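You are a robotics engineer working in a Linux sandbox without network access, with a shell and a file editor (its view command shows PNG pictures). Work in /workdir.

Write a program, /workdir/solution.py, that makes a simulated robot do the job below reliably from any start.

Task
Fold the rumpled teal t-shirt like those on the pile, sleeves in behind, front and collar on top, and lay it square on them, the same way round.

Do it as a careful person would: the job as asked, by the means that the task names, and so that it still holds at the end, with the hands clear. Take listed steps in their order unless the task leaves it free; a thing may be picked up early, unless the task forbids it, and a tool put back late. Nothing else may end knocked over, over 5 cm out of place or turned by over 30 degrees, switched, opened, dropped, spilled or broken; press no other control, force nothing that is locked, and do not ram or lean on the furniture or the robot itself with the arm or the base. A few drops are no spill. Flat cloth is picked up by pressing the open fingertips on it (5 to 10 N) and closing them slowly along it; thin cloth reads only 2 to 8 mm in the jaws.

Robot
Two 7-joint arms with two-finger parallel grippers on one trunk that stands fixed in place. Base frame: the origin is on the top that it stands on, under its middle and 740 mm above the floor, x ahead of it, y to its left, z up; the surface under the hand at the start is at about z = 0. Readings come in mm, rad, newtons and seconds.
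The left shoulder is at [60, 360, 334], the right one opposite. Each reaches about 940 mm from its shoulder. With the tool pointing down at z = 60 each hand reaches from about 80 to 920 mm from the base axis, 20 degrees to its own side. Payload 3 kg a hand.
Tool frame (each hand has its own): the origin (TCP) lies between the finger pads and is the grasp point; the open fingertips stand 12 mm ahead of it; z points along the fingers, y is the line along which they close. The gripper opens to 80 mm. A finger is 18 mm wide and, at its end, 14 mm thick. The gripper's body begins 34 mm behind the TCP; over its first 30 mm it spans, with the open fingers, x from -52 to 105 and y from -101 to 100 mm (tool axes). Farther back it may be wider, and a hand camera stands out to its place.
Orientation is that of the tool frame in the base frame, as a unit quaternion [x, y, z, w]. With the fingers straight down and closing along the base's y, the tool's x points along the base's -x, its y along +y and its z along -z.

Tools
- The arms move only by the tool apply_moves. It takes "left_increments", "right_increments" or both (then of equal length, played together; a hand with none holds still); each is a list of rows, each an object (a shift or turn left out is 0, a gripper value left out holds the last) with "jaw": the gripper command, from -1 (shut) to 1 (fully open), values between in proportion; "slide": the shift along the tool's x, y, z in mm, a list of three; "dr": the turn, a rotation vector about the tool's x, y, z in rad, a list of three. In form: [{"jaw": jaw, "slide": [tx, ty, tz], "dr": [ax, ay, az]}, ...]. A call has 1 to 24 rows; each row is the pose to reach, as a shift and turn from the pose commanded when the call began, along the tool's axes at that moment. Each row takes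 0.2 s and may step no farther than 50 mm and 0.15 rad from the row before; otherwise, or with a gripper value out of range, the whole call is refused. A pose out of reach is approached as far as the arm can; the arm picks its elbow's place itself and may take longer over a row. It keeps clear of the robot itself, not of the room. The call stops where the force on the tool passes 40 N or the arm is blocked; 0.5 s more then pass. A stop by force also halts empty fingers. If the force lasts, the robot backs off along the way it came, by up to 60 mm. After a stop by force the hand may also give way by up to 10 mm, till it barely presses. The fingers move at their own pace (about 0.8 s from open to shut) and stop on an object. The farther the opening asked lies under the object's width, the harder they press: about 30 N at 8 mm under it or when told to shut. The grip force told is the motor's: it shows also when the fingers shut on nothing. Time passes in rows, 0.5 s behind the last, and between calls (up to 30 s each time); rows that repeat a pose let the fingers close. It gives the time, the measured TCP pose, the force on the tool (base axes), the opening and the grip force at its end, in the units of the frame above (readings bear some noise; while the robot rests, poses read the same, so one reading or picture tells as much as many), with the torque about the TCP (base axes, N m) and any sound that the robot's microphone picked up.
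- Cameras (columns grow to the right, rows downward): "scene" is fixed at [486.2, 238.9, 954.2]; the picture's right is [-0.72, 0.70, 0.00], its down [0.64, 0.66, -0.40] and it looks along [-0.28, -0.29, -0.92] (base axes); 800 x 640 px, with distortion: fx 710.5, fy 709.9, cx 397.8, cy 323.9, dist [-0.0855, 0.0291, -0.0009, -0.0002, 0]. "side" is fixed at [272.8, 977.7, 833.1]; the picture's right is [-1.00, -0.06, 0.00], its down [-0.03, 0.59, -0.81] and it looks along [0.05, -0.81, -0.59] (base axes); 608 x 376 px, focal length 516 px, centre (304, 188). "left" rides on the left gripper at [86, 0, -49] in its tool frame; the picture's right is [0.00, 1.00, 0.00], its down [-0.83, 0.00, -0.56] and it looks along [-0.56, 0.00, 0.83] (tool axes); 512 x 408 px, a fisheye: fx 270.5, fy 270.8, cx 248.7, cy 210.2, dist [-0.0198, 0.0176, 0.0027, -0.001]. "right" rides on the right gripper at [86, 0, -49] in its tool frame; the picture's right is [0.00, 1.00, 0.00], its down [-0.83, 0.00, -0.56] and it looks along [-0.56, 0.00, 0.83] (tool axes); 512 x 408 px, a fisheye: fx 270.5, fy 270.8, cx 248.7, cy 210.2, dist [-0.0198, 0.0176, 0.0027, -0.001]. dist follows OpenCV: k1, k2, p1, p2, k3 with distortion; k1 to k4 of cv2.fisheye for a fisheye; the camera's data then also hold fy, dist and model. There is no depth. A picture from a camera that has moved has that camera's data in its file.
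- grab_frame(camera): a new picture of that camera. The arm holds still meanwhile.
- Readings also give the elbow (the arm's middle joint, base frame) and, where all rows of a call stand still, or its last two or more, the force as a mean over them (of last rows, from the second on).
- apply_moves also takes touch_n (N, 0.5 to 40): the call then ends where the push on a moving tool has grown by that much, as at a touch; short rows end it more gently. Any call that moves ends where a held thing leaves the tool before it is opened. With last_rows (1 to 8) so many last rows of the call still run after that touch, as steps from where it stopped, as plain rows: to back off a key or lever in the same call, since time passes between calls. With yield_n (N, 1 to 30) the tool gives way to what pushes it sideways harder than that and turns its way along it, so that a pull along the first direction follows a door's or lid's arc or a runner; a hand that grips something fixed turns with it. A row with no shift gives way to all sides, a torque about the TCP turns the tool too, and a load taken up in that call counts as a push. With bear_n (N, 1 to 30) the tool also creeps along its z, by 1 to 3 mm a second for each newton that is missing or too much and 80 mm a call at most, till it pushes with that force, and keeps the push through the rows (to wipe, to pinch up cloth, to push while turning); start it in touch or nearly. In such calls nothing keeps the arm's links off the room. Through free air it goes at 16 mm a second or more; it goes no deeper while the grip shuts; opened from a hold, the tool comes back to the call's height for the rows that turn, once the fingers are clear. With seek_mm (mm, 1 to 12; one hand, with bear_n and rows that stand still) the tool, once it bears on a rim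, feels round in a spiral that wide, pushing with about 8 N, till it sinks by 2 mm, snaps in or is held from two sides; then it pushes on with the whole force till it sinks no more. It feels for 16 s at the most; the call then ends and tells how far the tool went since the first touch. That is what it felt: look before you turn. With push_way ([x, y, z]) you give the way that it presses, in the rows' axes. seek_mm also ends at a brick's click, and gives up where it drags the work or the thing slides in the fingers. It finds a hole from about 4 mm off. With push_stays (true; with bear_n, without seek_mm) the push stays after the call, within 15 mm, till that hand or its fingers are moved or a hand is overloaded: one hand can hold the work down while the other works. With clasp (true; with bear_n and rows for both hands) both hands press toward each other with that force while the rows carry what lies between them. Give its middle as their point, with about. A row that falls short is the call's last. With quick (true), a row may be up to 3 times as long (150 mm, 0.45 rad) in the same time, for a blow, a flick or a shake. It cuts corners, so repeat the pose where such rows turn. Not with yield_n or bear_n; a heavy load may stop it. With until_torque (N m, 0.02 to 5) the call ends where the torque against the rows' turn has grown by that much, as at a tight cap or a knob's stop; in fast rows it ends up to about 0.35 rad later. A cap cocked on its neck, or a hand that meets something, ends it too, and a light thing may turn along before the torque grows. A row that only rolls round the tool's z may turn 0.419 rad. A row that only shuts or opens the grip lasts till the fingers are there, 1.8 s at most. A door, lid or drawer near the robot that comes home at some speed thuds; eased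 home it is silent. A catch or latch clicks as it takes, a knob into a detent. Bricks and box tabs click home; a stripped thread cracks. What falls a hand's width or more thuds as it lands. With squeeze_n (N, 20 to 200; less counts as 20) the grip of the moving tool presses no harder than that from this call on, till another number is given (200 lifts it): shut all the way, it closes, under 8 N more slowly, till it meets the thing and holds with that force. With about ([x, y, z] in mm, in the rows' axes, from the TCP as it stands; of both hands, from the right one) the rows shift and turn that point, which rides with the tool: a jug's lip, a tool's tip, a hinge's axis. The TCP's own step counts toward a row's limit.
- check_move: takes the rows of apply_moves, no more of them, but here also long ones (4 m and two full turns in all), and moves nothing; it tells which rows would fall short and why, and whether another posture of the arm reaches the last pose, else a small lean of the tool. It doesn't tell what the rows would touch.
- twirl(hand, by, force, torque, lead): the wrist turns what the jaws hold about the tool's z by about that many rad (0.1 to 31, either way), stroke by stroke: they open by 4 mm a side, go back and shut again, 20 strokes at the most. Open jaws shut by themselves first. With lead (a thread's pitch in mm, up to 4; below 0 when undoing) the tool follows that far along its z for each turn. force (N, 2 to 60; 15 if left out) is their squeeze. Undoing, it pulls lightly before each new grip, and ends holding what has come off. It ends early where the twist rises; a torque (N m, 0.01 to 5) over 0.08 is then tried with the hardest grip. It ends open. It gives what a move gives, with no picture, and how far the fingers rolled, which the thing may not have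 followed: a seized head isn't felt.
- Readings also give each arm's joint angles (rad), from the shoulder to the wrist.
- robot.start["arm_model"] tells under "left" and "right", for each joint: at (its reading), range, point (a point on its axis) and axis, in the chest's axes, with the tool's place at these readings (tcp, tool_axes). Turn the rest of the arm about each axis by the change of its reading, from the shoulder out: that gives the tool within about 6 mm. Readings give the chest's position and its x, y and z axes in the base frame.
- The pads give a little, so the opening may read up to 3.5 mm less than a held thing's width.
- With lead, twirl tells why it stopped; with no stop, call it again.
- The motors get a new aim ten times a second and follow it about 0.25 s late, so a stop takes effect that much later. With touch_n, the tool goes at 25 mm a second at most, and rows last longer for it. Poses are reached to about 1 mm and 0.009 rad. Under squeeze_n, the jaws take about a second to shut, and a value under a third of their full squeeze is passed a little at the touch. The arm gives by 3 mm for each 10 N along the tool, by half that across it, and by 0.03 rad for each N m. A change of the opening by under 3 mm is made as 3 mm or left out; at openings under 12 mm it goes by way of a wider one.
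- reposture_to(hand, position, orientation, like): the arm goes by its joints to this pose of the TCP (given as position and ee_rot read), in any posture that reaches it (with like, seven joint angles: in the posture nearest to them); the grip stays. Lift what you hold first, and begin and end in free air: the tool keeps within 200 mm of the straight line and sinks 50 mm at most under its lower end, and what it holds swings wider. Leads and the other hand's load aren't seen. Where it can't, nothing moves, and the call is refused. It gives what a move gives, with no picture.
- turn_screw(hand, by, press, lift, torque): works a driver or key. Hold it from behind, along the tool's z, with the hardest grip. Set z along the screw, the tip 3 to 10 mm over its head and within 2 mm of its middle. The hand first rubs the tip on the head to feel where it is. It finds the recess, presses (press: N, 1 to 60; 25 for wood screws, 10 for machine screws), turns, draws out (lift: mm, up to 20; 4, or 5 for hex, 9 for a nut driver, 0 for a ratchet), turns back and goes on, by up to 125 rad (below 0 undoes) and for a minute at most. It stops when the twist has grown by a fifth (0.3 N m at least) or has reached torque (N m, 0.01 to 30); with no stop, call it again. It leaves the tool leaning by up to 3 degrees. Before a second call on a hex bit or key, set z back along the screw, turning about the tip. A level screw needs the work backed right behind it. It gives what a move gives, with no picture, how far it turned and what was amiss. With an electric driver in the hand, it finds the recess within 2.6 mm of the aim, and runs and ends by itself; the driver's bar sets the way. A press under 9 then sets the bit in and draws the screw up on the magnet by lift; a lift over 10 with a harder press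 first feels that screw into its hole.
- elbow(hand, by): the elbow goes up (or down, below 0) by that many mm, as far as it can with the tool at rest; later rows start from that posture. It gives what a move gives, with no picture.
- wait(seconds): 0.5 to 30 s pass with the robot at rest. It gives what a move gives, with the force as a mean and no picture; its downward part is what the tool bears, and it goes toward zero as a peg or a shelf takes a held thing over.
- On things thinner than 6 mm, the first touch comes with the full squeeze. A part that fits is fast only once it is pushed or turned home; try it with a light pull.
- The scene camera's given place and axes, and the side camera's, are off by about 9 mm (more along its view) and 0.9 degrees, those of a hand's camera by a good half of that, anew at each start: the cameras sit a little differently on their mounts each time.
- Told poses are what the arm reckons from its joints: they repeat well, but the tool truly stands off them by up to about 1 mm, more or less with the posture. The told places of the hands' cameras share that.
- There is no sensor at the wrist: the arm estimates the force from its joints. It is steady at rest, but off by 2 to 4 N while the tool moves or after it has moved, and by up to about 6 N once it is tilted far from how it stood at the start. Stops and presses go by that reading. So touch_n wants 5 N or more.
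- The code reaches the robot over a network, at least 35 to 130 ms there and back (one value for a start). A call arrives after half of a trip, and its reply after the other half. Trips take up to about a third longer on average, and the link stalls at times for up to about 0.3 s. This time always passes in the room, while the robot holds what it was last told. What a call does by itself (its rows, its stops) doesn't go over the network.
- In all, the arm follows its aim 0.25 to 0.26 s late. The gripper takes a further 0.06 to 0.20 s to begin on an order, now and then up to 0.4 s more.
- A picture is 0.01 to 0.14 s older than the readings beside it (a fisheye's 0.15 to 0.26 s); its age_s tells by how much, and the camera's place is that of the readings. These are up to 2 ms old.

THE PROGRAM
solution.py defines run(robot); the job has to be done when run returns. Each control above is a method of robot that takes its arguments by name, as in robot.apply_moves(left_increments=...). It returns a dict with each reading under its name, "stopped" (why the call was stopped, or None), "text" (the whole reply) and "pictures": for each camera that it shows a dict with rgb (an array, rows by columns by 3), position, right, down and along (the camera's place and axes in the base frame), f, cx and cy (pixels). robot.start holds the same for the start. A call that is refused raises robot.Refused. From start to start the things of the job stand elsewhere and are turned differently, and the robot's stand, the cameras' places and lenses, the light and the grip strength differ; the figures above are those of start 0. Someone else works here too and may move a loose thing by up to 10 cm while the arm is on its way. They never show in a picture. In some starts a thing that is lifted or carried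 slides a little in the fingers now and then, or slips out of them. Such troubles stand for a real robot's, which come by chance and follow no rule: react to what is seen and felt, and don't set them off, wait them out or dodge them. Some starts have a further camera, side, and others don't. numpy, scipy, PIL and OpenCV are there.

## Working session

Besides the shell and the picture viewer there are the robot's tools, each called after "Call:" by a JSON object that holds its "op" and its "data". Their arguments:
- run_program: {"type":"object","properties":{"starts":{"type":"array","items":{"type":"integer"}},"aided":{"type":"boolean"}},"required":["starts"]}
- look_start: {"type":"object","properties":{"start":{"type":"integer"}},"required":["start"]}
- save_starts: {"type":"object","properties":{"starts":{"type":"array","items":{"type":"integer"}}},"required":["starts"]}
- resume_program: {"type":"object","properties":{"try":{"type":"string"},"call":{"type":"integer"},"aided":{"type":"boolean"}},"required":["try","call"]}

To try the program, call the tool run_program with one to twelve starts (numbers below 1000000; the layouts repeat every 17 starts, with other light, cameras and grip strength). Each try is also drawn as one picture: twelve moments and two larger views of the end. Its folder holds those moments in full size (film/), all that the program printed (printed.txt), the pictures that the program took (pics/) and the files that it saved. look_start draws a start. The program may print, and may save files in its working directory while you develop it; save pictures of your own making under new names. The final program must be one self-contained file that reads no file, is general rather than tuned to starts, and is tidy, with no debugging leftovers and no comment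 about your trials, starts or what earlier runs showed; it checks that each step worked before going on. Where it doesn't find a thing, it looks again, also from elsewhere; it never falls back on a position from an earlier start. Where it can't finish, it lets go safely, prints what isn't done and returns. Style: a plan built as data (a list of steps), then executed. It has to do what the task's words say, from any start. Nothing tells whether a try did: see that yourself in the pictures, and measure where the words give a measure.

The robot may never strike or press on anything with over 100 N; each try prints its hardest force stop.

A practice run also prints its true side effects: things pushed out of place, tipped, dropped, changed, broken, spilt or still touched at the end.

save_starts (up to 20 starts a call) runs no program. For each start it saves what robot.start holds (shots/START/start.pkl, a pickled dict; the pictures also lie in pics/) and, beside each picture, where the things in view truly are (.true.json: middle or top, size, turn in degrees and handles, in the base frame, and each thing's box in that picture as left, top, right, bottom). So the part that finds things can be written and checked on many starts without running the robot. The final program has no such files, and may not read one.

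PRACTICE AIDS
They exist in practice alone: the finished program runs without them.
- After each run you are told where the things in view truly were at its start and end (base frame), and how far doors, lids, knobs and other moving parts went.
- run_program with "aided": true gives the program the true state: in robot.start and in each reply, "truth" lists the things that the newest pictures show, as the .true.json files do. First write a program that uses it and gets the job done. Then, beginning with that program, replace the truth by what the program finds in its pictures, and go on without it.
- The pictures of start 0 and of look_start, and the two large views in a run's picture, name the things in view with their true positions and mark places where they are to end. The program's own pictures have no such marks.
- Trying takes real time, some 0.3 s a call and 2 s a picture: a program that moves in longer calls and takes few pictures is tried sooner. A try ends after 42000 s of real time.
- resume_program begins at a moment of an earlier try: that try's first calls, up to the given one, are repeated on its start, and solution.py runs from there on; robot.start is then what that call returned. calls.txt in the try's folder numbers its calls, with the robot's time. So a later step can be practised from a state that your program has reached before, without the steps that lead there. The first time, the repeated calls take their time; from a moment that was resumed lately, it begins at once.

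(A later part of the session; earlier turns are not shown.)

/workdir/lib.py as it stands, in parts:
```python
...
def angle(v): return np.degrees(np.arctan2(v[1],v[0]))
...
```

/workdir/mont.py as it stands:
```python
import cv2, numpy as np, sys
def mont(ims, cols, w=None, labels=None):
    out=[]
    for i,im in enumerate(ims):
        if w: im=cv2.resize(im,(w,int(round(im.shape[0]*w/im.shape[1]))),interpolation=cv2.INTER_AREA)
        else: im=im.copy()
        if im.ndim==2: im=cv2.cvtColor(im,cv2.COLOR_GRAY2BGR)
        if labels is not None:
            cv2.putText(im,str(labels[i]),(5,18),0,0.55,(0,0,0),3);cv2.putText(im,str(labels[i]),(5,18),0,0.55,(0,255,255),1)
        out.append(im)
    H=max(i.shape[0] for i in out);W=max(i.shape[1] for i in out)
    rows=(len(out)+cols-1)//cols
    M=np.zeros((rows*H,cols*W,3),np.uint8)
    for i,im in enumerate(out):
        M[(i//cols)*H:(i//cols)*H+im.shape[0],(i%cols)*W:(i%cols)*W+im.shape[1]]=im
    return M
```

```bash
cd /workdir && cat exp/e4.py && cat mk.sh && cat view.py && cat geo.py && ls runs shots
```

```text
def run(robot):
    g=Rig(robot); T=g.thing(); c=np.array(T['own_corners'])[:,:2]; k=ident(T); E=min(EDGE[k],600); YR=RIGHT[k]
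    pc=V(*PILE[k][:2]); pphi=PILE[k][2]; pd=way(pphi)
    #        true corner, edge pinch (opening, inset), stack pinch (opening, inset, tilt, slide)
    var={0:(1,(40,12),(50,22,0,0)),1:(0,(30,7),(50,15,6,1)),2:(1,(30,12),(40,32,0,0)),3:(0,(40,2),(60,20,6,1)),6:(1,(30,7),(50,22,0,0)),7:(0,(40,12),(50,15,6,1)),
         9:(1,(40,2),(40,32,0,0)),11:(0,(30,12),(60,20,6,1)),12:(1,(30,18),(40,15,4,0)),13:(1,(30,7),(50,15,6,1)),14:(0,(30,18),(40,15,4,0)),16:(1,(40,12),(60,35,0,0))}
    true_corner,(op,ins),(sop,sins,stilt,sslide)=var[k]; g.say('start',k,var[k])
    edge=pc[1]-114.5*abs(pd[1])-94.5*pd[0]-8
    ang=np.arctan2(*(c[0]-c[1])[::-1])-np.arctan2(264,-41)
    Rm=np.array([[np.cos(ang),-np.sin(ang)],[np.sin(ang),np.cos(ang)]])
    f=lambda p: c[1]+Rm@(np.array(p,float)-[494,-257])
    try:
        # 1 hem pass
        pl,pr=f([459,-2] if true_corner else [504-ins,-38]),f([494.7-ins,-243]); phi=angle(f([505,-25])-c[1])-90
        a0=pair([0,0],0,phi,1,3); wp=dict(left=(P(pl,19),a0['left'][1],None),right=(P(pr,19),a0['right'][1],None))
        g.go(shifted(wp,dict(left=(0,30),right=(0,-30)),240,J(op)),step=90,quick=True,hold=1); g.shots('above',('left','right'))
        pinch(g,wp,op,inward=-way(phi))
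        m=(pl+pr)/2; w=np.linalg.norm(pl-pr)
        g.go(pair(m-[30,0],120,phi,w,6)); g.shots('lifted',('scene','left','right'))
        got=np.linalg.norm(V(*g.shirt['own_corners'][0])-g.pos('left'))<32
        w=272 if got else (w if true_corner else w+10); g.say('true corner',got)
        yn=min(edge-25,90); xr=E-22; cx=xr-w/2; yh=max(yn-415,-440,YR+25)
        g.go(pair([cx,(m[1]+yn)/2-30],450,45,w,15),pair([cx,yn+30],440,90,w,15)); g.shots('hang')
        g.go(pair([cx,(yn+30+yh)/2],235,90,w,15,(-10,0)),pair([cx,yh],26,90,w,12,(-20 if yh<-370 else -10,-10))); g.shots('laid')
        let_go(g,44,(0,-15),100)
        look(g,E-150,yn+20,yh-30,'flat',[pair([cx+20,yh+130],250,45,w+60,10)])
        # 2 flip by the far fold line
        N=V(*g.shirt['neck'][:2]); C=V(*g.shirt['own_corners'][1][:2]); a=unit(N-C); a=unit(N-(C+perp(a)*150)); n=-perp(a); L=(N-C)@a+10; N=N+a*10
        A=N-a*45+n*90; B=N-a*390+n*94; ww=np.linalg.norm(A-B); mm=(A+B)/2; ph=angle(A-B)-90; g.say('frame',N,a,L)
        pinch(g,pair_at(A,B,19,-4),36,inward=-n)
        xh=min(E-258,345); xn=max(E-340,205); a2=unit([xn-xh,340]); n2=-perp(a2)
        for yA in np.arange(0,-260,-5.):
            A2=V(xn,yA); top=A2+a2*45+n2*np.linspace(-10,230,13)[:,None]-a2*np.interp(np.linspace(-10,230,13),[-10,50,140,240],[12,0,0,25])[:,None]
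            gap=box_gap(top,pc,pd).min()
            if gap>=95 or (gap>=25 and yA-385*a2[1]<YR+20): break
        B2=A2-a2*ww; m2=(A2+B2)/2; p2=angle(a2)-90; g.say('strip',A2,B2,gap); out=m2+n2*((E-10-m2[0])/n2[0]-30)
        g.go(pair(mm-n*70,170,ph,ww+4,-4),pair(mm-n*140,360,ph,ww+4,-4),pair(out,345,p2,ww+4,-4),step=38,hold=1); g.shots('up')
        g.go(pair(out-n2*15,240,p2,ww+4,-4),pair(m2+n2*75,85,p2,ww+4,-4),pair(m2+n2*14,22,p2,ww+4,-6,(12,0)),step=30); g.shots('lowered')
        let_go(g,50,-n2*6)
        look(g,E-170,yA+80,B2[1]-50,'flipped')
        # 3 far side over
        o=np.array(g.shirt['own_corners'])[:,:2]; N=A2+a2*45+n2*94; a,n=a2,n2
        cuff=unit(-a*95-n*35); cn=perp(cuff); S=o[3]+cuff*35-cn*ins; H=o[0]+a*22-n*ins
        while S[0]>EDGE[k]-22: S-=n*3
        while H[0]>EDGE[k]-18: H-=n*3
        r=pair([0,0],0,p2,1,-4); wp=dict(left=(P(S,19),r['left'][1],None),right=(P(H,19),r['right'][1],None))
        pinch(g,wp,op,inward=-n)
        rad={h:(p[:2]-N)@n-94 for h,(p,_,_) in wp.items()}; g.say('radii',rad)
        def arc(t,hz):
            q=pair([0,0],0,p2,1,-4,-22*t)
            return {h:(P(wp[h][0][:2]-n*(rad[h]*2-8)*(1-np.cos(np.pi*t))/2,18+hz+(rad[h]*0.75)*np.sin(np.pi*t)),q[h][1],None) for h in wp}
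        g.go(*[arc(t,16*t**0.5) for t in (0.2,0.35,0.5,0.65,0.8,1.0)],step=30); g.shots('over2')
        let_go(g,44,-n*15)
        look(g,E-200,yA+80,B2[1]-50,'strip')
        # 4 collar half over
        N=V(*g.shirt['neck'][:2])+a*10; N=N+n*((A2-N)@n+94); hp=angle(a); W=140
        m4=N-a*(10+ins); near=box_gap(m4+a*100+n*V(-90,0,90)[:,None],pc,pd).min()<0
        pinch(g,pair(m4,21,hp,W,14,3 if near else -2),op,inward=-a,via=[pair([420,-120],260,45,330,12),pair(m4,150,hp,220,14)])
        R4=208-ins; F=m4-a*R4
        drag=np.clip((-270-(F-a*R4)[1])/a[1],0,R4+gap-25+10); g.say('drag',drag); F2=F+a*drag
        ws=[pair(m4+a*min(drag,30)*0.3,90,hp,W+2,14)]
        up=lambda t,r=1: pair(F2+a*R4*np.cos(np.radians(t))*r,25+(R4-8)*np.sin(np.radians(t))*r,hp,W+2,14,-np.interp(t,[90,180],[0,15]))
        ws+=[up(t) for t in (60,85)]
        g.go(*ws,step=34); g.shots('raised')
        g.go(up(110,0.92),up(135,0.92),up(160,0.95),pair(F2-a*(R4-10),36,hp,W+2,14,-15),step=30); g.shots('folded')
        let_go(g,44,-a*20,110)
        O=F2-a*208
        look(g,E-200,F2[1]+120,O[1]-130,'packet',[pair(O+[20,30],230,50,280,12)])
        # 5 carry by the open end
        o=np.array(g.shirt['own_corners'])[:,:2]; Nn=V(*g.shirt['neck'][:2]); ue=min(((o[:2]-F2)@a).mean(),(Nn-F2)@a); g.say('ends',(o[:2]-F2)@a,(Nn-F2)@a)
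        m5=F2+a*(ue+sins)
        pinch(g,pair(m5,24,hp,W,14,-stilt),sop,slide=a*sslide,inward=a,via=[pair(m5+[20,30],220,50,280,12),pair(m5,150,hp,200,14)],force=8)
        crest=(Nn-F2)@a-ue; Lp=-ue-sins-(sop/2 if sslide else 0)
        g.go(pair(m5+a*60,130,hp,W+2,14),pair(m5+a*150,300,hp,W+2,14),pair([450,pc[1]-120],310,(hp+pphi)/2,W+2,14),pair(pc+pd*125,300,pphi,W+2,12),step=34,hold=1); g.shots('carry',('side','scene','left','right'))
        g.floor=66; end=pc+pd*(105-Lp+12)
        g.go(pair(pc+pd*120,42+Lp-5,pphi,W+2,12),pair(pc+pd*40,42+Lp*0.8,pphi,W+2,12),pair(end+pd*30,115,pphi,W+2,12),pair(end,78,pphi,W+2,12),step=25); g.shots('placed',('side','scene'))
        let_go(g,50,(0,0),70); g.floor=0
        g.go(pair(pc+pd*60,220,pphi,200,10))
        look(g,max(pc[0],380),pc[1]+170,pc[1]-230,'end'); g.shots('end2')
        g.say(g.shirt)
    except Fail:
        g.shots('FAILED',('left','right','scene','side'))
#!/bin/bash
cat lib.py exp/$1.py > solution.py
import sys,glob,os
from mont import *; from geo import *
# usage: view.py out cols width spec...   spec = rundir:cam:idx[:t]  (idx list into that cam's pictures; t = top view)
out,cols,w=sys.argv[1],int(sys.argv[2]),int(sys.argv[3]); ims=[];lab=[]
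for sp in sys.argv[4:]:
    a=sp.split(':')
    for d in sorted(glob.glob('runs/'+a[0])):
        fs=sorted(glob.glob(d+f'/pics/*_{a[1]}.png'))
        idx=range(len(fs)) if a[2]=='*' else [int(i) for i in a[2].split(',')]
        for i in idx:
            if i>=len(fs) or -i>len(fs): continue
            c,im=load(fs[i])
            if len(a)>3 and a[3]:
                box=[float(v) for v in a[4].split(',')] if len(a)>4 else [100,640,-480,260]
                s=(box[3]-box[2])/w
                im=grid(top(c,im,float(a[3][1:] or 5),*box,s),box[1],box[3],s)
            ims.append(im);lab.append(os.path.basename(d)+' '+os.path.basename(fs[i])[:-4])
cv2.imwrite('tmp/'+out+'.png',mont(ims,cols,w,lab))
import cv2, numpy as np, pickle, json
def project(cam,P):
    P=np.asarray(P,float); d=P-np.array(cam['position'])
    x=d@np.array(cam['right']); y=d@np.array(cam['down']); z=d@np.array(cam['along'])
    f=cam['f']; fy=cam.get('fy',f); k=cam.get('dist')
    if cam.get('model')=='fisheye':
        r=np.hypot(x,y)+1e-9; th=np.arctan2(r,z)
        td=th*(1+k[0]*th**2+k[1]*th**4+k[2]*th**6+k[3]*th**8)
        a=x/r*td;b=y/r*td; bad=th>1.2
    else:
        bad=z<1; z=np.maximum(z,1); a=x/z;b=y/z
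        if k is not None:
            r2=a*a+b*b; bad|=r2>1.0; s=1+k[0]*r2+k[1]*r2**2+k[4]*r2**3
            a,b=a*s+2*k[2]*a*b+k[3]*(r2+2*a*a), b*s+k[2]*(r2+2*b*b)+2*k[3]*a*b
    u=np.where(bad,-1e3,cam['cx']+f*a); v=np.where(bad,-1e3,cam['cy']+fy*b)
    return np.stack([u,v],-1)
def top(cam,rgb,z=0,x0=-120,x1=720,y0=-750,y1=750,s=1.0):
    # up = +x, left = +y
    xs=np.arange(x1,x0,-s); ys=np.arange(y1,y0,-s)
    X,Y=np.meshgrid(xs,ys,indexing='ij')
    uv=project(cam,np.stack([X,Y,np.full_like(X,z,dtype=float)],-1)).astype(np.float32)
    return cv2.remap(rgb,uv[...,0],uv[...,1],cv2.INTER_CUBIC)
def grid(im,x1=720,y1=750,s=1.0,step=100):
    im=im.copy();H,W=im.shape[:2]
    ov=im.copy()
    for x in range(-1000,1000,step):
        r=int((x1-x)/s)
        if 0<=r<H: cv2.line(ov,(0,r),(W,r),(255,255,255),1); cv2.putText(im,str(x),(0,r-2),0,0.4,(0,255,255),1);cv2.putText(ov,str(x),(0,r-2),0,0.4,(0,255,255),1)
    for y in range(-1000,1000,step):
        c=int((y1-y)/s)
        if 0<=c<W: cv2.line(ov,(c,0),(c,H),(255,255,255),1); cv2.putText(im,str(y),(c+2,H-3),0,0.4,(0,255,255),1);cv2.putText(ov,str(y),(c+2,H-3),0,0.4,(0,255,255),1)
    return cv2.addWeighted(im,0.75,ov,0.25,0)
def load(p):
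    p=p.rsplit('.',1)[0] if p.endswith(('.png','.json')) else p
    return json.load(open(p+'.json')), cv2.imread(p+'.png')
runs:
002_start3
003_start11
003_start14
003_start3
003_start7
004_start0
004_start1
004_start11
004_start13
004_start14
004_start2
004_start3
004_start4
004_start5
004_start6
004_start7
004_start9
005_start0
005_start1
005_start12
005_start14
005_start2
005_start3
005_start7
005_start9

shots:
0
1
10
11
12
13
14
15
16
2
3
4
5
6
7
8
9
```

View /workdir/start0/pics/000_scene.png

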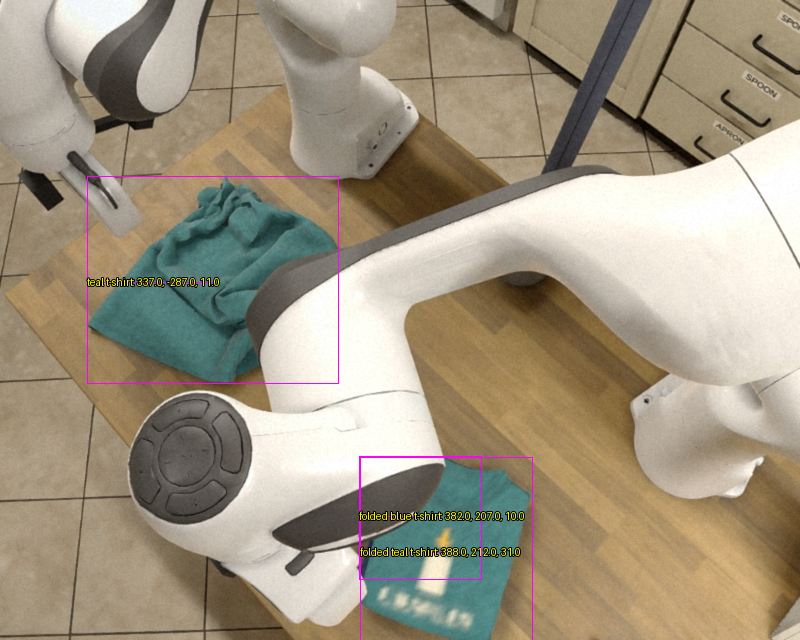

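```bash
cd /workdir && cat t4.py && cat fake.py | head -80 && cat mont.py
```

```text
from fake import *; import solution as so, os
os.chdir('/workdir')
for k in ([int(a) for a in sys.argv[1:]] or (0,1,2,3,6,7,9,11,12,13,14,16)):
    f=Fake(k); f.grab_frame=lambda camera: dict(f.st,pictures={camera:None})
    T=[t for t in f.st['truth'] if t['name']=='teal t-shirt'][0]
    old=so.Rig.shots; mem={}
    def shots(s,tag,cams=()):
        L,R=s.pos('left'),s.pos('right'); t=lambda p:[p[0],p[1],0]; mem[tag]=(L,R); a=so.unit(L-R); n=-so.perp(a)
        if tag=='lifted': T['own_corners'][0]=list(L+[0,0,-10 if k%2==0 else -80])
        if tag=='laid': T['neck']=[R[0]-137,R[1]+400,0]; T['own_corners'][1]=t(R+[13,-12,0])
        if tag=='lowered': T['own_corners'][3]=t(L[:2]-a*15+n*315); T['own_corners'][0]=t(R[:2]-a*40+n*232); T['neck']=t(L[:2]+a*35+n*80)
        if tag=='folded': m=(L+R)[:2]/2; T['neck']=t(m+n*15); T['own_corners'][0]=T['own_corners'][1]=t(m+n*20)
        s.shirt=T; s.log(tag)
    so.Rig.shots=shots
    so.run(f); print(k,round(f.st['t']),f.n,f.worst); so.Rig.shots=old
    os.system(f"grep -h 'strip \\[\\|drag\\|FAIL' log.txt | cut -c1-150 | tr '\\n' ' '; echo; cp log.txt tmp/log{k}.txt")
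"""Kinematic stand-in for the robot: checks row limits, reach and clearances; the cloth is not simulated."""
import pickle,json,glob,sys,numpy as np,importlib.util
from kin import *
class Fake:
    class Refused(Exception): pass
    def __init__(s,k,hook=None):
        s.start=pickle.load(open(f'shots/{k}/start.pkl','rb')); th={}
        for f in glob.glob(f'shots/{k}/pics/*.true.json'):
            for t in json.load(open(f))['things']: th[t['name']]=t
        s.start['truth']=list(th.values()); s.st=dict(s.start); s.hook=hook; s.n=0; s.worst=[]
        s.q={h:np.array(s.st[h+'_joint angles']) for h in ('left','right')}
    def apply_moves(s,**kw):
        s.n+=1; H=[h for h in ('left','right') if h+'_increments' in kw]; n=len(kw[H[0]+'_increments']); assert n<=24
        base={h:(np.array(s.st[h+'_position']),Rot.from_quat(s.st[h+'_ee_rot'])) for h in H}; last=dict(base); w=[0,0,1e9,1e9,1e9]; lim=3 if kw.get('quick') else 1
        for i in range(n):
            for h in H:
                r=kw[h+'_increments'][i]; p=base[h][0]+base[h][1].apply(r['slide']); R=base[h][1]*Rot.from_rotvec(r['dr'])
                assert np.linalg.norm(p-last[h][0])<=50*lim,('step',s.n,i); 
                rv=(last[h][1].inv()*R).as_rotvec(); assert np.linalg.norm(rv)<=0.15*lim or (np.hypot(*rv[:2])<1e-3 and abs(rv[2])<0.419),('turn',s.n,i)
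                last[h]=(p,R); s.q[h],e,a=ik(h,s.q[h],p,R); w[h=='right']=max(w[h=='right'],e+200*a)
                w[4]=min(w[4],(p+R.apply([[x,y,-34] for x in (-30,30) for y in (-100,100)]+[[105,0,-34],[-52,0,-34]]))[:,2].min())
                if 'jaw' in r: s.st[h+'_opening']=max(4.,(r['jaw']+1)*40)
            sp={h:spheres(h,s.q[h]) for h in s.q}; w[2]=min(w[2],gap(sp['left'],sp['right'])[0])
            w[3]=min([w[3]]+[gap(sp[h][sp[h][:,4]>=3],sp[h][sp[h][:,4]==0])[0] for h in sp])
        for h in H: s.st[h+'_position']=list(last[h][0]); s.st[h+'_ee_rot']=list(last[h][1].as_quat()); s.st[h+'_joint angles']=list(s.q[h])
        s.st['t']+=0.2*n+0.6; s.st['text']='t: 0'
        if max(w[:2])>3 or w[2]<15 or w[3]<5 or w[4]<8: s.worst.append((s.n,np.round(w).tolist(),[np.round(s.st[h+'_position']).tolist() for h in H]))
        if s.hook: s.hook(s)
        return dict(s.st)
    def grab_frame(s,camera): return dict(s.st)
import cv2, numpy as np, sys
def mont(ims, cols, w=None, labels=None):
    out=[]
    for i,im in enumerate(ims):
        if w: im=cv2.resize(im,(w,int(round(im.shape[0]*w/im.shape[1]))),interpolation=cv2.INTER_AREA)
        else: im=im.copy()
        if im.ndim==2: im=cv2.cvtColor(im,cv2.COLOR_GRAY2BGR)
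        if labels is not None:
            cv2.putText(im,str(labels[i]),(5,18),0,0.55,(0,0,0),3);cv2.putText(im,str(labels[i]),(5,18),0,0.55,(0,255,255),1)
        out.append(im)
    H=max(i.shape[0] for i in out);W=max(i.shape[1] for i in out)
    rows=(len(out)+cols-1)//cols
    M=np.zeros((rows*H,cols*W,3),np.uint8)
    for i,im in enumerate(out):
        M[(i//cols)*H:(i//cols)*H+im.shape[0],(i%cols)*W:(i%cols)*W+im.shape[1]]=im
    return M
```

```bash
cd /workdir && python - <<'E'
s=open('exp/e4.py').read()
s=s.replace("hp=angle(a); W=140","hp=angle(a); W=156")
s=s.replace("W+2,14","W+2,17").replace("W+2,12","W+2,14")
open('exp/e4.py','w').write(s)
E
./mk.sh e4 && timeout 500 python t4.py 0 7 2>&1 | cut -c1-400 | tail
```

```text
strip [250. -90.] [ 330.89213511 -425.40641389] 96.46299140089377 drag 159.16845120638806 
strip [225.   0.] [ 305.89213511 -335.40641389] 185.02261049121137 drag 66.5879709272292 
0 88 33 [(20, [0.0, 0.0, -50.0, 181.0, 29.0], [[260.0, -62.0, 21.0], [411.0, -25.0, 21.0]]), (21, [0.0, 0.0, -49.0, 280.0, 28.0], [[259.0, -62.0, 21.0], [412.0, -25.0, 21.0]]), (22, [0.0, 0.0, -36.0, 221.0, 50.0], [[263.0, -81.0, 212.0], [417.0, -44.0, 212.0]]), (23, [0.0, 0.0, -15.0, 308.0, 33.0], [[311.0, -279.0, 36.0], [465.0, -242.0, 36.0]]), (24, [0.0, 0.0, -14.0, 307.0, 33.0], [[316.0, -298.
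7 89 33 [(6, [0.0, 0.0, 12.0, 222.0, 35.0], [[328.0, -325.0, 26.0], [543.0, -325.0, 26.0]]), (7, [0.0, 0.0, 12.0, 364.0, 35.0], [[328.0, -340.0, 126.0], [543.0, -340.0, 126.0]]), (20, [0.0, 0.0, -8.0, 176.0, 29.0], [[235.0, 28.0, 21.0], [386.0, 65.0, 21.0]]), (21, [0.0, 0.0, -4.0, 189.0, 28.0], [[234.0, 28.0, 21.0], [387.0, 65.0, 21.0]]), (22, [0.0, 0.0, -1.0, 182.0, 50.0], [[260.0, -81.0, 212.0],
```

Call:
{"op": "run_program", "data": {"starts": [0,1,2,3,6,7,9,11,12,13,14,16], "aided": true}}

```text
start 0: the program ran to its end; ended at 127 s after 67 calls; force stops 0; side effects: none; picture: runs/006_start0/film.png
truly, at the start (base frame, mm): teal t-shirt middle [337.0, -287.0, 11.0], its own corners (two of the hem, then the upper outer ends) [[394.0, -145.0, 2.0], [542.0, -366.0, 2.0], [263.0, -436.0, 3.0], [280.0, -98.0, 1.0]], the middle of its top edge [219.0, -310.0, 3.0], 55% lying open; folded teal t-shirt middle [388.0, 212.0, 31.0], turned 118.0 degrees; folded blue t-shirt middle [382.0, 207.0, 10.0], turned 115.0 degrees
truly, at the end (base frame, mm): teal t-shirt middle [411.0, 178.0, 56.0], its own corners (two of the hem, then the upper outer ends) [[324.0, 118.0, 46.0], [494.0, 141.0, 6.0], [346.0, 270.0, 43.0], [477.0, 111.0, 1.0]], the middle of its top edge [284.0, 144.0, 32.0], 30% lying open; folded teal t-shirt middle [388.0, 212.0, 31.0], turned 118.0 degrees; wax bar middle [360.0, 470.0, 9.0], turned 82.0 degrees; candle tin middle [480.0, 480.0, 10.0], turned 100.0 degrees; folded blue t-shirt middle [382.0, 207.0, 10.0], turned 115.0 degrees; green mailer left inner wall middle [455.0, 606.0, 2.0], turned to -0.0 degrees (shut 90.0, open 0.0); green mailer left wall top middle [455.0, 640.0, 2.0], turned to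 -0.0 degrees (shut 90.0, open 0.0); green mailer left outer wall middle [455.0, 675.0, 2.0], turned to -0.0 degrees (shut 90.0, open 0.0); green mailer left back ear middle [379.0, 690.0, 2.0], turned to 0.0 degrees (shut 90.0, open 0.0); green mailer left lid wing middle [301.0, 695.0, 2.0], turned to 0.0 degrees (shut 90.0, open 0.0)
truly, parts that move: green mailer left inner wall turns from 90 (shut) to 0 (open) degrees: -0 at the start, -0 to -0 on the way, -0 at the end; green mailer left wall top turns from 90 (shut) to 0 (open) degrees: -0 at the start, -0 to -0 on the way, -0 at the end; green mailer left outer wall turns from 90 (shut) to 0 (open) degrees: -0 at the start, -0 to -0 on the way, -0 at the end; green mailer left back ear turns from 90 (shut) to 0 (open) degrees: 0 at the start, 0 to 0 on the way, 0 at the end; green mailer left front ear turns from 90 (shut) to 0 (open) degrees: -0 at the start, -0 to -0 on the way, -0 at the end; green mailer left lid wing turns from 90 (shut) to 0 (open) degrees: 0 at the start, 0 to 0 on the way, 0 at the end

start 1: the program ran to its end; ended at 125 s after 67 calls; force stops 0; side effects: none; picture: runs/006_start1/film.png
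truly, at the start (base frame, mm): teal t-shirt middle [334.0, -299.0, 11.0], its own corners (two of the hem, then the upper outer ends) [[379.0, -153.0, 2.0], [544.0, -361.0, 2.0], [273.0, -454.0, 3.0], [262.0, -115.0, 1.0]], the middle of its top edge [218.0, -332.0, 3.0], 55% lying open; folded teal t-shirt middle [433.0, 261.0, 31.0], turned 106.0 degrees; folded blue t-shirt middle [423.0, 249.0, 10.0], turned 103.0 degrees
truly, at the end (base frame, mm): teal t-shirt middle [488.0, 222.0, 44.0], its own corners (two of the hem, then the upper outer ends) [[510.0, 82.0, 13.0], [437.0, 152.0, 15.0], [457.0, 318.0, 43.0], [554.0, 117.0, 39.0]], the middle of its top edge [363.0, 201.0, 43.0], 33% lying open; folded teal t-shirt middle [433.0, 261.0, 31.0], turned 106.0 degrees; candle tin middle [480.0, 480.0, 10.0], turned 100.0 degrees; wax bar middle [360.0, 470.0, 9.0], turned 82.0 degrees; folded blue t-shirt middle [423.0, 249.0, 10.0], turned 103.0 degrees; green mailer left inner wall middle [455.0, 606.0, 2.0], turned to -0.0 degrees (shut 90.0, open 0.0); green mailer left wall top middle [455.0, 640.0, 2.0], turned to -0.0 degrees (shut 90.0, open 0.0); green mailer left outer wall middle [455.0, 675.0, 2.0], turned to -0.0 degrees (shut 90.0, open 0.0); green mailer left back ear middle [379.0, 690.0, 2.0], turned to 0.0 degrees (shut 90.0, open 0.0); green mailer left front ear middle [532.0, 690.0, 2.0], turned to -0.0 degrees (shut 90.0, open 0.0); green mailer left lid wing middle [301.0, 695.0, 2.0], turned to 0.0 degrees (shut 90.0, open 0.0)
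truly, parts that move: green mailer left inner wall turns from 90 (shut) to 0 (open) degrees: -0 at the start, -0 to -0 on the way, -0 at the end; green mailer left outer wall turns from 90 (shut) to 0 (open) degrees: -0 at the start, -0 to -0 on the way, -0 at the end; green mailer left front ear turns from 90 (shut) to 0 (open) degrees: -0 at the start, -0 to -0 on the way, -0 at the end; green mailer left wall top turns from 90 (shut) to 0 (open) degrees: -0 at the start, -0 to -0 on the way, -0 at the end; green mailer left back ear turns from 90 (shut) to 0 (open) degrees: 0 at the start, 0 to 0 on the way, 0 at the end; green mailer left lid wing turns from 90 (shut) to 0 (open) degrees: 0 at the start, 0 to 0 on the way, 0 at the end

start 2: the program ran to its end; ended at 24 s after 16 calls; force stops 0; side effects: cs shirt is still touched; picture: runs/006_start2/film.png
truly, at the start (base frame, mm): teal t-shirt middle [315.0, -378.0, 11.0], its own corners (two of the hem, then the upper outer ends) [[398.0, -249.0, 2.0], [502.0, -494.0, 2.0], [216.0, -511.0, 3.0], [295.0, -182.0, 1.0]], the middle of its top edge [195.0, -378.0, 3.0], 55% lying open; folded teal t-shirt middle [338.0, 114.0, 31.0], turned 76.0 degrees; folded blue t-shirt middle [328.0, 115.0, 10.0], turned 73.0 degrees
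truly, at the end (base frame, mm): teal t-shirt middle [405.0, -188.0, 21.0], its own corners (two of the hem, then the upper outer ends) [[259.0, -341.0, 112.0], [548.0, -353.0, 88.0], [568.0, -113.0, -19.0], [228.0, -96.0, 6.0]], the middle of its top edge [398.0, -9.0, 2.0], 70% lying open; folded teal t-shirt middle [338.0, 114.0, 31.0], turned 76.0 degrees

start 3: the program ran to its end; ended at 125 s after 70 calls; force stops 0; side effects: none; picture: runs/006_start3/film.png
truly, at the start (base frame, mm): teal t-shirt middle [341.0, -99.0, 11.0], its own corners (two of the hem, then the upper outer ends) [[453.0, 7.0, 2.0], [494.0, -257.0, 2.0], [212.0, -203.0, 3.0], [370.0, 97.0, 1.0]], the middle of its top edge [224.0, -70.0, 3.0], 55% lying open; folded teal t-shirt middle [322.0, 339.0, 31.0], turned 95.0 degrees; folded blue t-shirt middle [310.0, 331.0, 10.0], turned 93.0 degrees
truly, at the end (base frame, mm): teal t-shirt middle [377.0, 293.0, 42.0], its own corners (two of the hem, then the upper outer ends) [[449.0, 181.0, 28.0], [380.0, 184.0, 3.0], [344.0, 433.0, 53.0], [367.0, 292.0, 62.0]], the middle of its top edge [239.0, 348.0, 43.0], 36% lying open; folded teal t-shirt middle [322.0, 339.0, 31.0], turned 95.0 degrees; wax bar middle [360.0, 570.0, 9.0], turned 82.0 degrees; candle tin middle [480.0, 580.0, 10.0], turned 100.0 degrees; folded blue t-shirt middle [310.0, 331.0, 10.0], turned 93.0 degrees; green mailer left inner wall middle [455.0, 706.0, 2.0], turned to -0.0 degrees (shut 90.0, open 0.0); green mailer left wall top middle [455.0, 740.0, 2.0], turned to -0.0 degrees (shut 90.0, open 0.0); green mailer left outer wall middle [455.0, 775.0, 2.0], turned to -0.0 degrees (shut 90.0, open 0.0); green mailer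 left back ear middle [379.0, 790.0, 2.0], turned to 0.0 degrees (shut 90.0, open 0.0); green mailer left lid wing middle [301.0, 795.0, 2.0], turned to 0.0 degrees (shut 90.0, open 0.0); green mailer left front ear middle [531.0, 790.0, 2.0], turned to -0.0 degrees (shut 90.0, open 0.0)
truly, parts that move: green mailer left inner wall turns from 90 (shut) to 0 (open) degrees: -0 at the start, -0 to -0 on the way, -0 at the end; green mailer left wall top turns from 90 (shut) to 0 (open) degrees: -0 at the start, -0 to -0 on the way, -0 at the end; green mailer left front ear turns from 90 (shut) to 0 (open) degrees: -0 at the start, -0 to -0 on the way, -0 at the end; green mailer left outer wall turns from 90 (shut) to 0 (open) degrees: -0 at the start, -0 to -0 on the way, -0 at the end; green mailer left back ear turns from 90 (shut) to 0 (open) degrees: 0 at the start, 0 to 0 on the way, 0 at the end; green mailer left lid wing turns from 90 (shut) to 0 (open) degrees: 0 at the start, 0 to 0 on the way, 0 at the end

start 6: the program ran to its end; ended at 22 s after 16 calls; force stops 0; side effects: cs shirt is still touched; picture: runs/006_start6/film.png
truly, at the start (base frame, mm): teal t-shirt middle [316.0, -267.0, 11.0], its own corners (two of the hem, then the upper outer ends) [[363.0, -121.0, 2.0], [526.0, -332.0, 2.0], [254.0, -421.0, 3.0], [247.0, -82.0, 1.0]], the middle of its top edge [200.0, -298.0, 3.0], 55% lying open; folded teal t-shirt middle [337.0, 130.0, 31.0], turned 106.0 degrees; folded blue t-shirt middle [327.0, 118.0, 10.0], turned 103.0 degrees
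truly, at the end (base frame, mm): teal t-shirt middle [408.0, -187.0, 20.0], its own corners (two of the hem, then the upper outer ends) [[258.0, -338.0, 112.0], [545.0, -350.0, 87.0], [580.0, -86.0, -40.0], [210.0, -87.0, 2.0]], the middle of its top edge [405.0, -14.0, 2.0], 71% lying open; folded teal t-shirt middle [337.0, 130.0, 31.0], turned 106.0 degrees

start 7: the program ran to its end; ended at 26 s after 18 calls; force stops 0; side effects: none; picture: runs/006_start7/film.png
truly, at the start (base frame, mm): teal t-shirt middle [296.0, -102.0, 11.0], its own corners (two of the hem, then the upper outer ends) [[340.0, 45.0, 2.0], [508.0, -163.0, 2.0], [237.0, -258.0, 3.0], [223.0, 81.0, 1.0]], the middle of its top edge [181.0, -136.0, 3.0], 55% lying open; folded teal t-shirt middle [280.0, 350.0, 31.0], turned 95.0 degrees; folded blue t-shirt middle [268.0, 342.0, 10.0], turned 93.0 degrees; candle tin middle [430.0, 580.0, 10.0], turned 100.0 degrees; wax bar middle [310.0, 570.0, 9.0], turned 82.0 degrees
truly, at the end (base frame, mm): teal t-shirt middle [422.0, -132.0, 5.0], its own corners (two of the hem, then the upper outer ends) [[272.0, -295.0, 12.0], [541.0, -321.0, 23.0], [560.0, -21.0, -61.0], [284.0, 11.0, 5.0]], the middle of its top edge [395.0, 52.0, 7.0], 69% lying open; folded teal t-shirt middle [280.0, 350.0, 31.0], turned 95.0 degrees

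start 9: the program ran to its end; ended at 22 s after 16 calls; force stops 0; side effects: cs shirt is still touched; picture: runs/006_start9/film.png
truly, at the start (base frame, mm): teal t-shirt middle [300.0, -157.0, 11.0], its own corners (two of the hem, then the upper outer ends) [[392.0, -34.0, 2.0], [478.0, -286.0, 2.0], [191.0, -283.0, 3.0], [295.0, 40.0, 1.0]], the middle of its top edge [180.0, -149.0, 3.0], 55% lying open; folded teal t-shirt middle [303.0, 164.0, 31.0], turned 58.0 degrees; folded blue t-shirt middle [294.0, 162.0, 10.0], turned 55.0 degrees
truly, at the end (base frame, mm): teal t-shirt middle [385.0, -169.0, 24.0], its own corners (two of the hem, then the upper outer ends) [[245.0, -321.0, 120.0], [532.0, -334.0, 88.0], [569.0, -83.0, 4.0], [202.0, -89.0, 4.0]], the middle of its top edge [381.0, 7.0, 2.0], 67% lying open; folded teal t-shirt middle [303.0, 164.0, 31.0], turned 58.0 degrees

start 11: the program ran to its end; ended at 116 s after 67 calls; force stops 0; side effects: none; picture: runs/006_start11/film.png
truly, at the start (base frame, mm): teal t-shirt middle [294.0, -145.0, 11.0], its own corners (two of the hem, then the upper outer ends) [[375.0, -15.0, 2.0], [482.0, -259.0, 2.0], [196.0, -280.0, 3.0], [271.0, 51.0, 1.0]], the middle of its top edge [173.0, -147.0, 3.0], 55% lying open; folded teal t-shirt middle [402.0, 186.0, 31.0], turned 84.0 degrees; folded blue t-shirt middle [392.0, 188.0, 10.0], turned 82.0 degrees
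truly, at the end (base frame, mm): teal t-shirt middle [441.0, 154.0, 55.0], its own corners (two of the hem, then the upper outer ends) [[326.0, 132.0, 49.0], [458.0, 92.0, 26.0], [429.0, 202.0, 43.0], [479.0, 149.0, 86.0]], the middle of its top edge [312.0, 179.0, 44.0], 31% lying open; folded teal t-shirt middle [402.0, 186.0, 31.0], turned 84.0 degrees; folded blue t-shirt middle [392.0, 188.0, 10.0], turned 82.0 degrees; candle tin middle [430.0, 530.0, 10.0], turned 100.0 degrees; wax bar middle [310.0, 520.0, 9.0], turned 82.0 degrees; green mailer left inner wall middle [405.0, 656.0, 2.0], turned to -0.0 degrees (shut 90.0, open 0.0); green mailer left wall top middle [405.0, 690.0, 2.0], turned to -0.0 degrees (shut 90.0, open 0.0)
truly, parts that move: green mailer left inner wall turns from 90 (shut) to 0 (open) degrees: -0 at the start, -0 to -0 on the way, -0 at the end; green mailer left wall top turns from 90 (shut) to 0 (open) degrees: -0 at the start, -0 to -0 on the way, -0 at the end

start 12: the program ran to its end; ended at 24 s after 16 calls; force stops 0; side effects: cs shirt is still touched; picture: runs/006_start12/film.png
truly, at the start (base frame, mm): teal t-shirt middle [309.0, -135.0, 11.0], its own corners (two of the hem, then the upper outer ends) [[406.0, -16.0, 2.0], [481.0, -272.0, 2.0], [194.0, -256.0, 3.0], [311.0, 62.0, 1.0]], the middle of its top edge [189.0, -122.0, 3.0], 54% lying open; folded teal t-shirt middle [307.0, 198.0, 31.0], turned 67.0 degrees; folded blue t-shirt middle [298.0, 194.0, 10.0], turned 65.0 degrees
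truly, at the end (base frame, mm): teal t-shirt middle [407.0, -127.0, 17.0], its own corners (two of the hem, then the upper outer ends) [[249.0, -293.0, 99.0], [521.0, -284.0, 79.0], [572.0, -44.0, -54.0], [258.0, -6.0, 17.0]], the middle of its top edge [404.0, 48.0, 3.0], 69% lying open; folded teal t-shirt middle [307.0, 198.0, 31.0], turned 67.0 degrees

start 13: the program ran to its end; ended at 130 s after 70 calls; force stops 0; side effects: none; picture: runs/006_start13/film.png
truly, at the start (base frame, mm): teal t-shirt middle [341.0, -336.0, 11.0], its own corners (two of the hem, then the upper outer ends) [[409.0, -198.0, 2.0], [539.0, -431.0, 2.0], [256.0, -478.0, 3.0], [300.0, -142.0, 1.0]], the middle of its top edge [221.0, -349.0, 3.0], 55% lying open; folded teal t-shirt middle [297.0, 157.0, 31.0], turned 116.0 degrees; folded blue t-shirt middle [290.0, 152.0, 10.0], turned 113.0 degrees
truly, at the end (base frame, mm): teal t-shirt middle [357.0, 137.0, 43.0], its own corners (two of the hem, then the upper outer ends) [[468.0, 20.0, 9.0], [389.0, 34.0, 12.0], [325.0, 233.0, 43.0], [437.0, 36.0, 21.0]], the middle of its top edge [218.0, 116.0, 43.0], 35% lying open; folded teal t-shirt middle [297.0, 157.0, 31.0], turned 116.0 degrees; wax bar middle [360.0, 370.0, 9.0], turned 82.0 degrees; candle tin middle [480.0, 380.0, 10.0], turned 100.0 degrees; folded blue t-shirt middle [290.0, 152.0, 10.0], turned 113.0 degrees; green mailer left inner wall middle [455.0, 506.0, 2.0], turned to -0.0 degrees (shut 90.0, open 0.0); green mailer left wall top middle [455.0, 540.0, 2.0], turned to -0.0 degrees (shut 90.0, open 0.0); green mailer left outer wall middle [455.0, 575.0, 2.0], turned to -0.0 degrees (shut 90.0, open 0.0); green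 mailer left back ear middle [379.0, 590.0, 2.0], turned to 0.0 degrees (shut 90.0, open 0.0); green mailer left lid wing middle [301.0, 595.0, 2.0], turned to 0.0 degrees (shut 90.0, open 0.0); green mailer left front ear middle [531.0, 590.0, 2.0], turned to -0.0 degrees (shut 90.0, open 0.0)
truly, parts that move: green mailer left inner wall turns from 90 (shut) to 0 (open) degrees: -0 at the start, -0 to -0 on the way, -0 at the end; green mailer left wall top turns from 90 (shut) to 0 (open) degrees: -0 at the start, -0 to -0 on the way, -0 at the end; green mailer left outer wall turns from 90 (shut) to 0 (open) degrees: -0 at the start, -0 to -0 on the way, -0 at the end; green mailer left back ear turns from 90 (shut) to 0 (open) degrees: 0 at the start, 0 to 0 on the way, 0 at the end; green mailer left lid wing turns from 90 (shut) to 0 (open) degrees: 0 at the start, 0 to 0 on the way, 0 at the end; green mailer left front ear turns from 90 (shut) to 0 (open) degrees: -0 at the start, -0 to -0 on the way, -0 at the end

start 14: the program ran to its end; ended at 117 s after 67 calls; force stops 0; side effects: none; picture: runs/006_start14/film.png
truly, at the start (base frame, mm): teal t-shirt middle [297.0, -153.0, 11.0], its own corners (two of the hem, then the upper outer ends) [[351.0, -9.0, 2.0], [503.0, -228.0, 2.0], [226.0, -303.0, 3.0], [237.0, 36.0, 1.0]], the middle of its top edge [179.0, -178.0, 3.0], 55% lying open; folded teal t-shirt middle [272.0, 221.0, 31.0], turned 116.0 degrees
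truly, at the end (base frame, mm): teal t-shirt middle [312.0, 198.0, 44.0], its own corners (two of the hem, then the upper outer ends) [[487.0, 84.0, 2.0], [362.0, 93.0, 13.0], [221.0, 255.0, 48.0], [384.0, 124.0, 21.0]], the middle of its top edge [159.0, 182.0, 40.0], 40% lying open; folded teal t-shirt middle [272.0, 221.0, 31.0], turned 116.0 degrees; candle tin middle [430.0, 530.0, 10.0], turned 100.0 degrees; wax bar middle [310.0, 520.0, 9.0], turned 82.0 degrees; folded blue t-shirt middle [265.0, 215.0, 10.0], turned 113.0 degrees; green mailer left inner wall middle [405.0, 656.0, 2.0], turned to -0.0 degrees (shut 90.0, open 0.0); green mailer left wall top middle [405.0, 690.0, 2.0], turned to -0.0 degrees (shut 90.0, open 0.0); green mailer left outer wall middle [405.0, 725.0, 2.0], turned to -0.0 degrees (shut 90.0, open 0.0)
truly, parts that move: green mailer left inner wall turns from 90 (shut) to 0 (open) degrees: -0 at the start, -0 to -0 on the way, -0 at the end; green mailer left wall top turns from 90 (shut) to 0 (open) degrees: -0 at the start, -0 to -0 on the way, -0 at the end; green mailer left outer wall turns from 90 (shut) to 0 (open) degrees: -0 at the start, -0 to -0 on the way, -0 at the end

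start 16: the program ran to its end; ended at 105 s after 55 calls; force stops 0; side effects: cs shirt is still touched; picture: runs/006_start16/film.png
truly, at the start (base frame, mm): teal t-shirt middle [370.0, -323.0, 11.0], its own corners (two of the hem, then the upper outer ends) [[412.0, -175.0, 2.0], [582.0, -380.0, 2.0], [313.0, -479.0, 3.0], [294.0, -140.0, 1.0]], the middle of its top edge [255.0, -358.0, 3.0], 55% lying open; folded teal t-shirt middle [416.0, 243.0, 31.0], turned 116.0 degrees; folded blue t-shirt middle [409.0, 238.0, 10.0], turned 113.0 degrees; candle tin middle [480.0, 480.0, 10.0], turned 100.0 degrees
truly, at the end (base frame, mm): teal t-shirt middle [412.0, -204.0, 13.0], its own corners (two of the hem, then the upper outer ends) [[517.0, -270.0, 2.0], [416.0, -281.0, 14.0], [347.0, -265.0, 5.0], [485.0, -125.0, 11.0]], the middle of its top edge [421.0, -299.0, 32.0], 28% lying open; folded teal t-shirt middle [416.0, 243.0, 31.0], turned 116.0 degrees
```

```bash
cd /workdir && for k in 2 6 7 9 12 16; do echo == $k; grep -v "own" runs/006_start$k/log.txt | cut -c1-330 | tail -6; done
```

```text
== 2
[14.9 r482] lifted | l [393, -249, 116] F[-0.6, -0.3, 0.6] o2.9 | r [439, -488, 116] F[0.7, 1.7, -2.0] o3.6 | q [0.8, 0.7, 0.3, 1.7, -0.3, 0.7, -0.2] [-0.4, 0.0, 0.0, 2.7, 0.2, 0.5, -2.3]
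true corner True
[19.9 r635] hang | l [265, -9, 440] F[0.7, -0.6, -0.6] o2.9 | r [539, -11, 443] F[-0.1, -0.3, -0.1] o3.6 | q [0.7, -0.6, 0.4, 2.3, -0.0, 1.2, 1.0] [0.2, 0.3, 0.4, 1.4, 0.0, 1.7, -2.5]
  NOTE left hand out of reach, approached as far as the arm can: row 13 (row 13: the arm would meet the robot's body; short by 28.0 mm and 0.017 rad)
[23.9 r769]   MISS 140 | l [267, -337, 122] F[-0.7, 0.5, 0.2] o2.9 | r [539, -358, 104] F[-0.5, 1.0, -0.8] o3.6 | q [0.9, 0.8, 0.5, 1.7, -0.8, 0.6, 1.9] [-0.1, 0.3, 0.1, 2.3, -0.2, 0.8, -3.0]
[23.9 r786] FAILED | l [267, -337, 122] F[-0.7, 0.5, 0.2] o2.9 | r [539, -358, 104] F[-0.5, 1.0, -0.8] o3.6 | q [0.9, 0.8, 0.5, 1.7, -0.8, 0.6, 1.9] [-0.1, 0.3, 0.1, 2.3, -0.2, 0.8, -3.0]
== 6
[14.5 r387] lifted | l [359, -114, 116] F[0.8, 0.2, 0.6] o3.0 | r [466, -334, 117] F[0.6, -0.3, -1.5] o3.8 | q [0.7, 0.4, 0.3, 2.2, -0.2, 0.5, 0.0] [0.0, 0.1, 0.0, 2.7, 0.2, 0.5, -2.2]
true corner True
[18.5 r560] hang | l [265, 4, 440] F[2.1, -0.3, 0.4] o3.0 | r [540, 5, 440] F[-0.2, -0.5, -0.7] o2.8 | q [0.5, -0.6, 0.5, 2.4, 0.1, 1.2, 0.9] [0.4, 0.3, 0.3, 1.4, 0.1, 1.7, -2.5]
  NOTE left hand out of reach, approached as far as the arm can: row 13 (row 13: the arm would meet the robot's body; short by 29.0 mm and 0.017 rad)
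[21.9 r705]   MISS 142 | l [266, -335, 122] F[2.0, 1.1, 0.0] o3.0 | r [538, -358, 104] F[0.0, 1.5, 1.2] o2.8 | q [0.8, 0.8, 0.6, 1.7, -1.0, 0.6, 1.9] [0.0, 0.3, 0.0, 2.3, -0.1, 0.8, -3.0]
[21.9 r723] FAILED | l [266, -335, 122] F[2.0, 1.1, 0.0] o3.0 | r [538, -358, 104] F[0.0, 1.5, 1.2] o2.8 | q [0.8, 0.8, 0.6, 1.7, -1.0, 0.6, 1.9] [0.0, 0.3, 0.0, 2.3, -0.1, 0.8, -3.0]
== 7
true corner False
[17.7 r542] hang | l [327, 119, 440] F[1.4, 0.0, 0.2] o3.6 | r [543, 121, 439] F[-0.4, -0.5, 0.1] o3.8 | q [0.2, -0.9, 0.5, 2.5, 0.3, 1.2, 0.5] [0.4, 0.6, 0.6, 0.9, -0.1, 1.7, -2.3]
[22.2 r687] laid | l [326, -325, 26] F[0.7, 2.3, -0.5] o3.6 | r [541, -325, 25] F[-0.2, 0.4, -0.2] o4.0 | q [-1.5, -1.0, 2.6, 1.5, 0.6, 0.5, 0.9] [-0.1, 0.5, 0.2, 2.2, -0.4, 0.7, -2.7]
  NOTE left hand out of reach, approached as far as the arm can: row 7 (row 7: the arm would meet the other arm; short by 20.0 mm and 0.0 rad)
[25.6 r811]   MISS 48 | l [326, -340, 78] F[0.7, -0.2, -0.9] o43.7 | r [541, -339, 96] F[0.3, -0.9, -0.3] o43.9 | q [-1.6, -0.9, 2.8, 1.5, 0.2, 0.5, 1.1] [-0.2, 0.3, 0.3, 2.3, -0.3, 0.8, -2.8]
[25.6 r823] FAILED | l [326, -340, 78] F[0.7, -0.2, -0.9] o43.7 | r [541, -339, 96] F[0.3, -0.9, -0.3] o43.9 | q [-1.6, -0.9, 2.8, 1.5, 0.2, 0.5, 1.1] [-0.2, 0.3, 0.3, 2.3, -0.3, 0.8, -2.8]
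== 9
[13.8 r430] lifted | l [390, -36, 117] F[1.4, 0.1, -0.1] o3.8 | r [421, -278, 116] F[0.5, 1.4, -0.6] o2.9 | q [0.6, 0.3, 0.3, 2.4, -0.0, 0.4, -0.6] [0.2, -0.0, 0.1, 2.8, 0.3, 0.4, -1.8]
true corner True
[17.5 r564] hang | l [250, 21, 439] F[2.2, -0.5, -0.3] o3.8 | r [522, 20, 441] F[1.2, -0.9, -1.6] o2.7 | q [0.4, -0.8, 0.6, 2.4, 0.2, 1.2, 0.9] [0.5, 0.3, 0.2, 1.4, 0.1, 1.7, -2.5]
  NOTE left hand out of reach, approached as far as the arm can: row 13 (row 13: the arm would meet the robot's body; short by 33.0 mm and 0.017 rad)
[21.5 r677]   MISS 148 | l [252, -318, 129] F[2.0, -0.3, -0.2] o3.8 | r [524, -340, 104] F[0.8, -0.1, -1.0] o2.7 | q [0.7, 0.8, 0.7, 1.8, -1.1, 0.7, 2.0] [0.1, 0.3, -0.1, 2.3, -0.1, 0.8, -3.0]
[21.5 r692] FAILED | l [252, -318, 129] F[2.0, -0.3, -0.2] o3.8 | r [524, -340, 104] F[0.8, -0.1, -1.0] o2.7 | q [0.7, 0.8, 0.7, 1.8, -1.1, 0.7, 2.0] [0.1, 0.3, -0.1, 2.3, -0.1, 0.8, -3.0]
== 12
[14.1 r421] lifted | l [397, -21, 116] F[1.1, -0.5, -1.0] o3.5 | r [417, -263, 118] F[-0.8, -0.7, -0.8] o2.2 | q [0.5, 0.3, 0.3, 2.4, -0.0, 0.4, -0.6] [0.3, -0.0, -0.0, 2.8, 0.3, 0.4, -1.7]
true corner True
[18.1 r550] hang | l [257, 64, 440] F[0.9, -1.1, 0.6] o3.1 | r [529, 63, 440] F[0.5, -1.0, -0.4] o2.2 | q [0.3, -0.9, 0.6, 2.5, 0.3, 1.3, 0.7] [0.6, 0.4, 0.1, 1.2, 0.1, 1.7, -2.4]
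  NOTE left hand out of reach, approached as far as the arm can: row 13 (row 13: the arm would meet the other arm; short by 10.0 mm and 0.0 rad)
[23.1 r681]   MISS 124 | l [253, -290, 110] F[1.1, 1.0, 0.4] o3.1 | r [528, -297, 103] F[1.0, -0.5, 0.2] o2.2 | q [1.4, 0.6, -0.2, 1.9, -0.2, 0.3, 1.5] [0.3, 0.3, -0.2, 2.3, -0.0, 0.8, -2.9]
[23.1 r704] FAILED | l [253, -290, 110] F[1.1, 1.0, 0.4] o3.1 | r [528, -297, 103] F[1.0, -0.5, 0.2] o2.2 | q [1.4, 0.6, -0.2, 1.9, -0.2, 0.3, 1.5] [0.3, 0.3, -0.2, 2.3, -0.0, 0.8, -2.9]
== 16
[88.8 r2317] folded | l [329, -279, 36] F[3.2, -1.3, 0.0] o3.9 | r [481, -242, 36] F[0.0, 1.4, 1.3] o3.3 | q [-1.4, -0.9, 2.6, 1.8, 0.5, 0.3, 1.2] [0.4, 0.4, -0.1, 2.3, -0.3, 0.7, -2.8]
[94.8 r2403] packet | l [400, 41, 301] F[0.0, -0.3, 0.3] o79.9 | r [399, -412, 300] F[0.3, 0.7, 0.8] o79.7 | q [-1.5, 0.2, 2.3, 2.3, -0.3, 1.2, -0.6] [0.0, -0.6, -0.1, 2.8, -0.3, 1.0, -1.5]
ends [-218.49026887 -189.81823585] -229.73835203224243
[100.2 r2429] over | l [331, -286, 23] F[0.5, -0.1, 0.3] o60.0 | r [482, -251, 24] F[-0.5, 1.6, 1.0] o59.7 | q [0.8, 1.0, 0.5, 1.5, -0.9, 0.9, 2.0] [0.3, 0.4, -0.1, 2.4, 0.1, 0.6, -3.2]
  NOTE stopped in row 8 (left hand): the held thing left the tool; the commanded pose is now the measured one
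[104.3 r2573] FAILED | l [334, -287, 19] F[1.7, -1.5, 2.2] o11.9 | r [481, -251, 19] F[0.1, 0.8, 4.5] o13.4 | q [0.8, 1.0, 0.5, 1.5, -0.9, 0.9, 2.0] [0.3, 0.4, -0.1, 2.4, 0.1, 0.5, -3.2]
```

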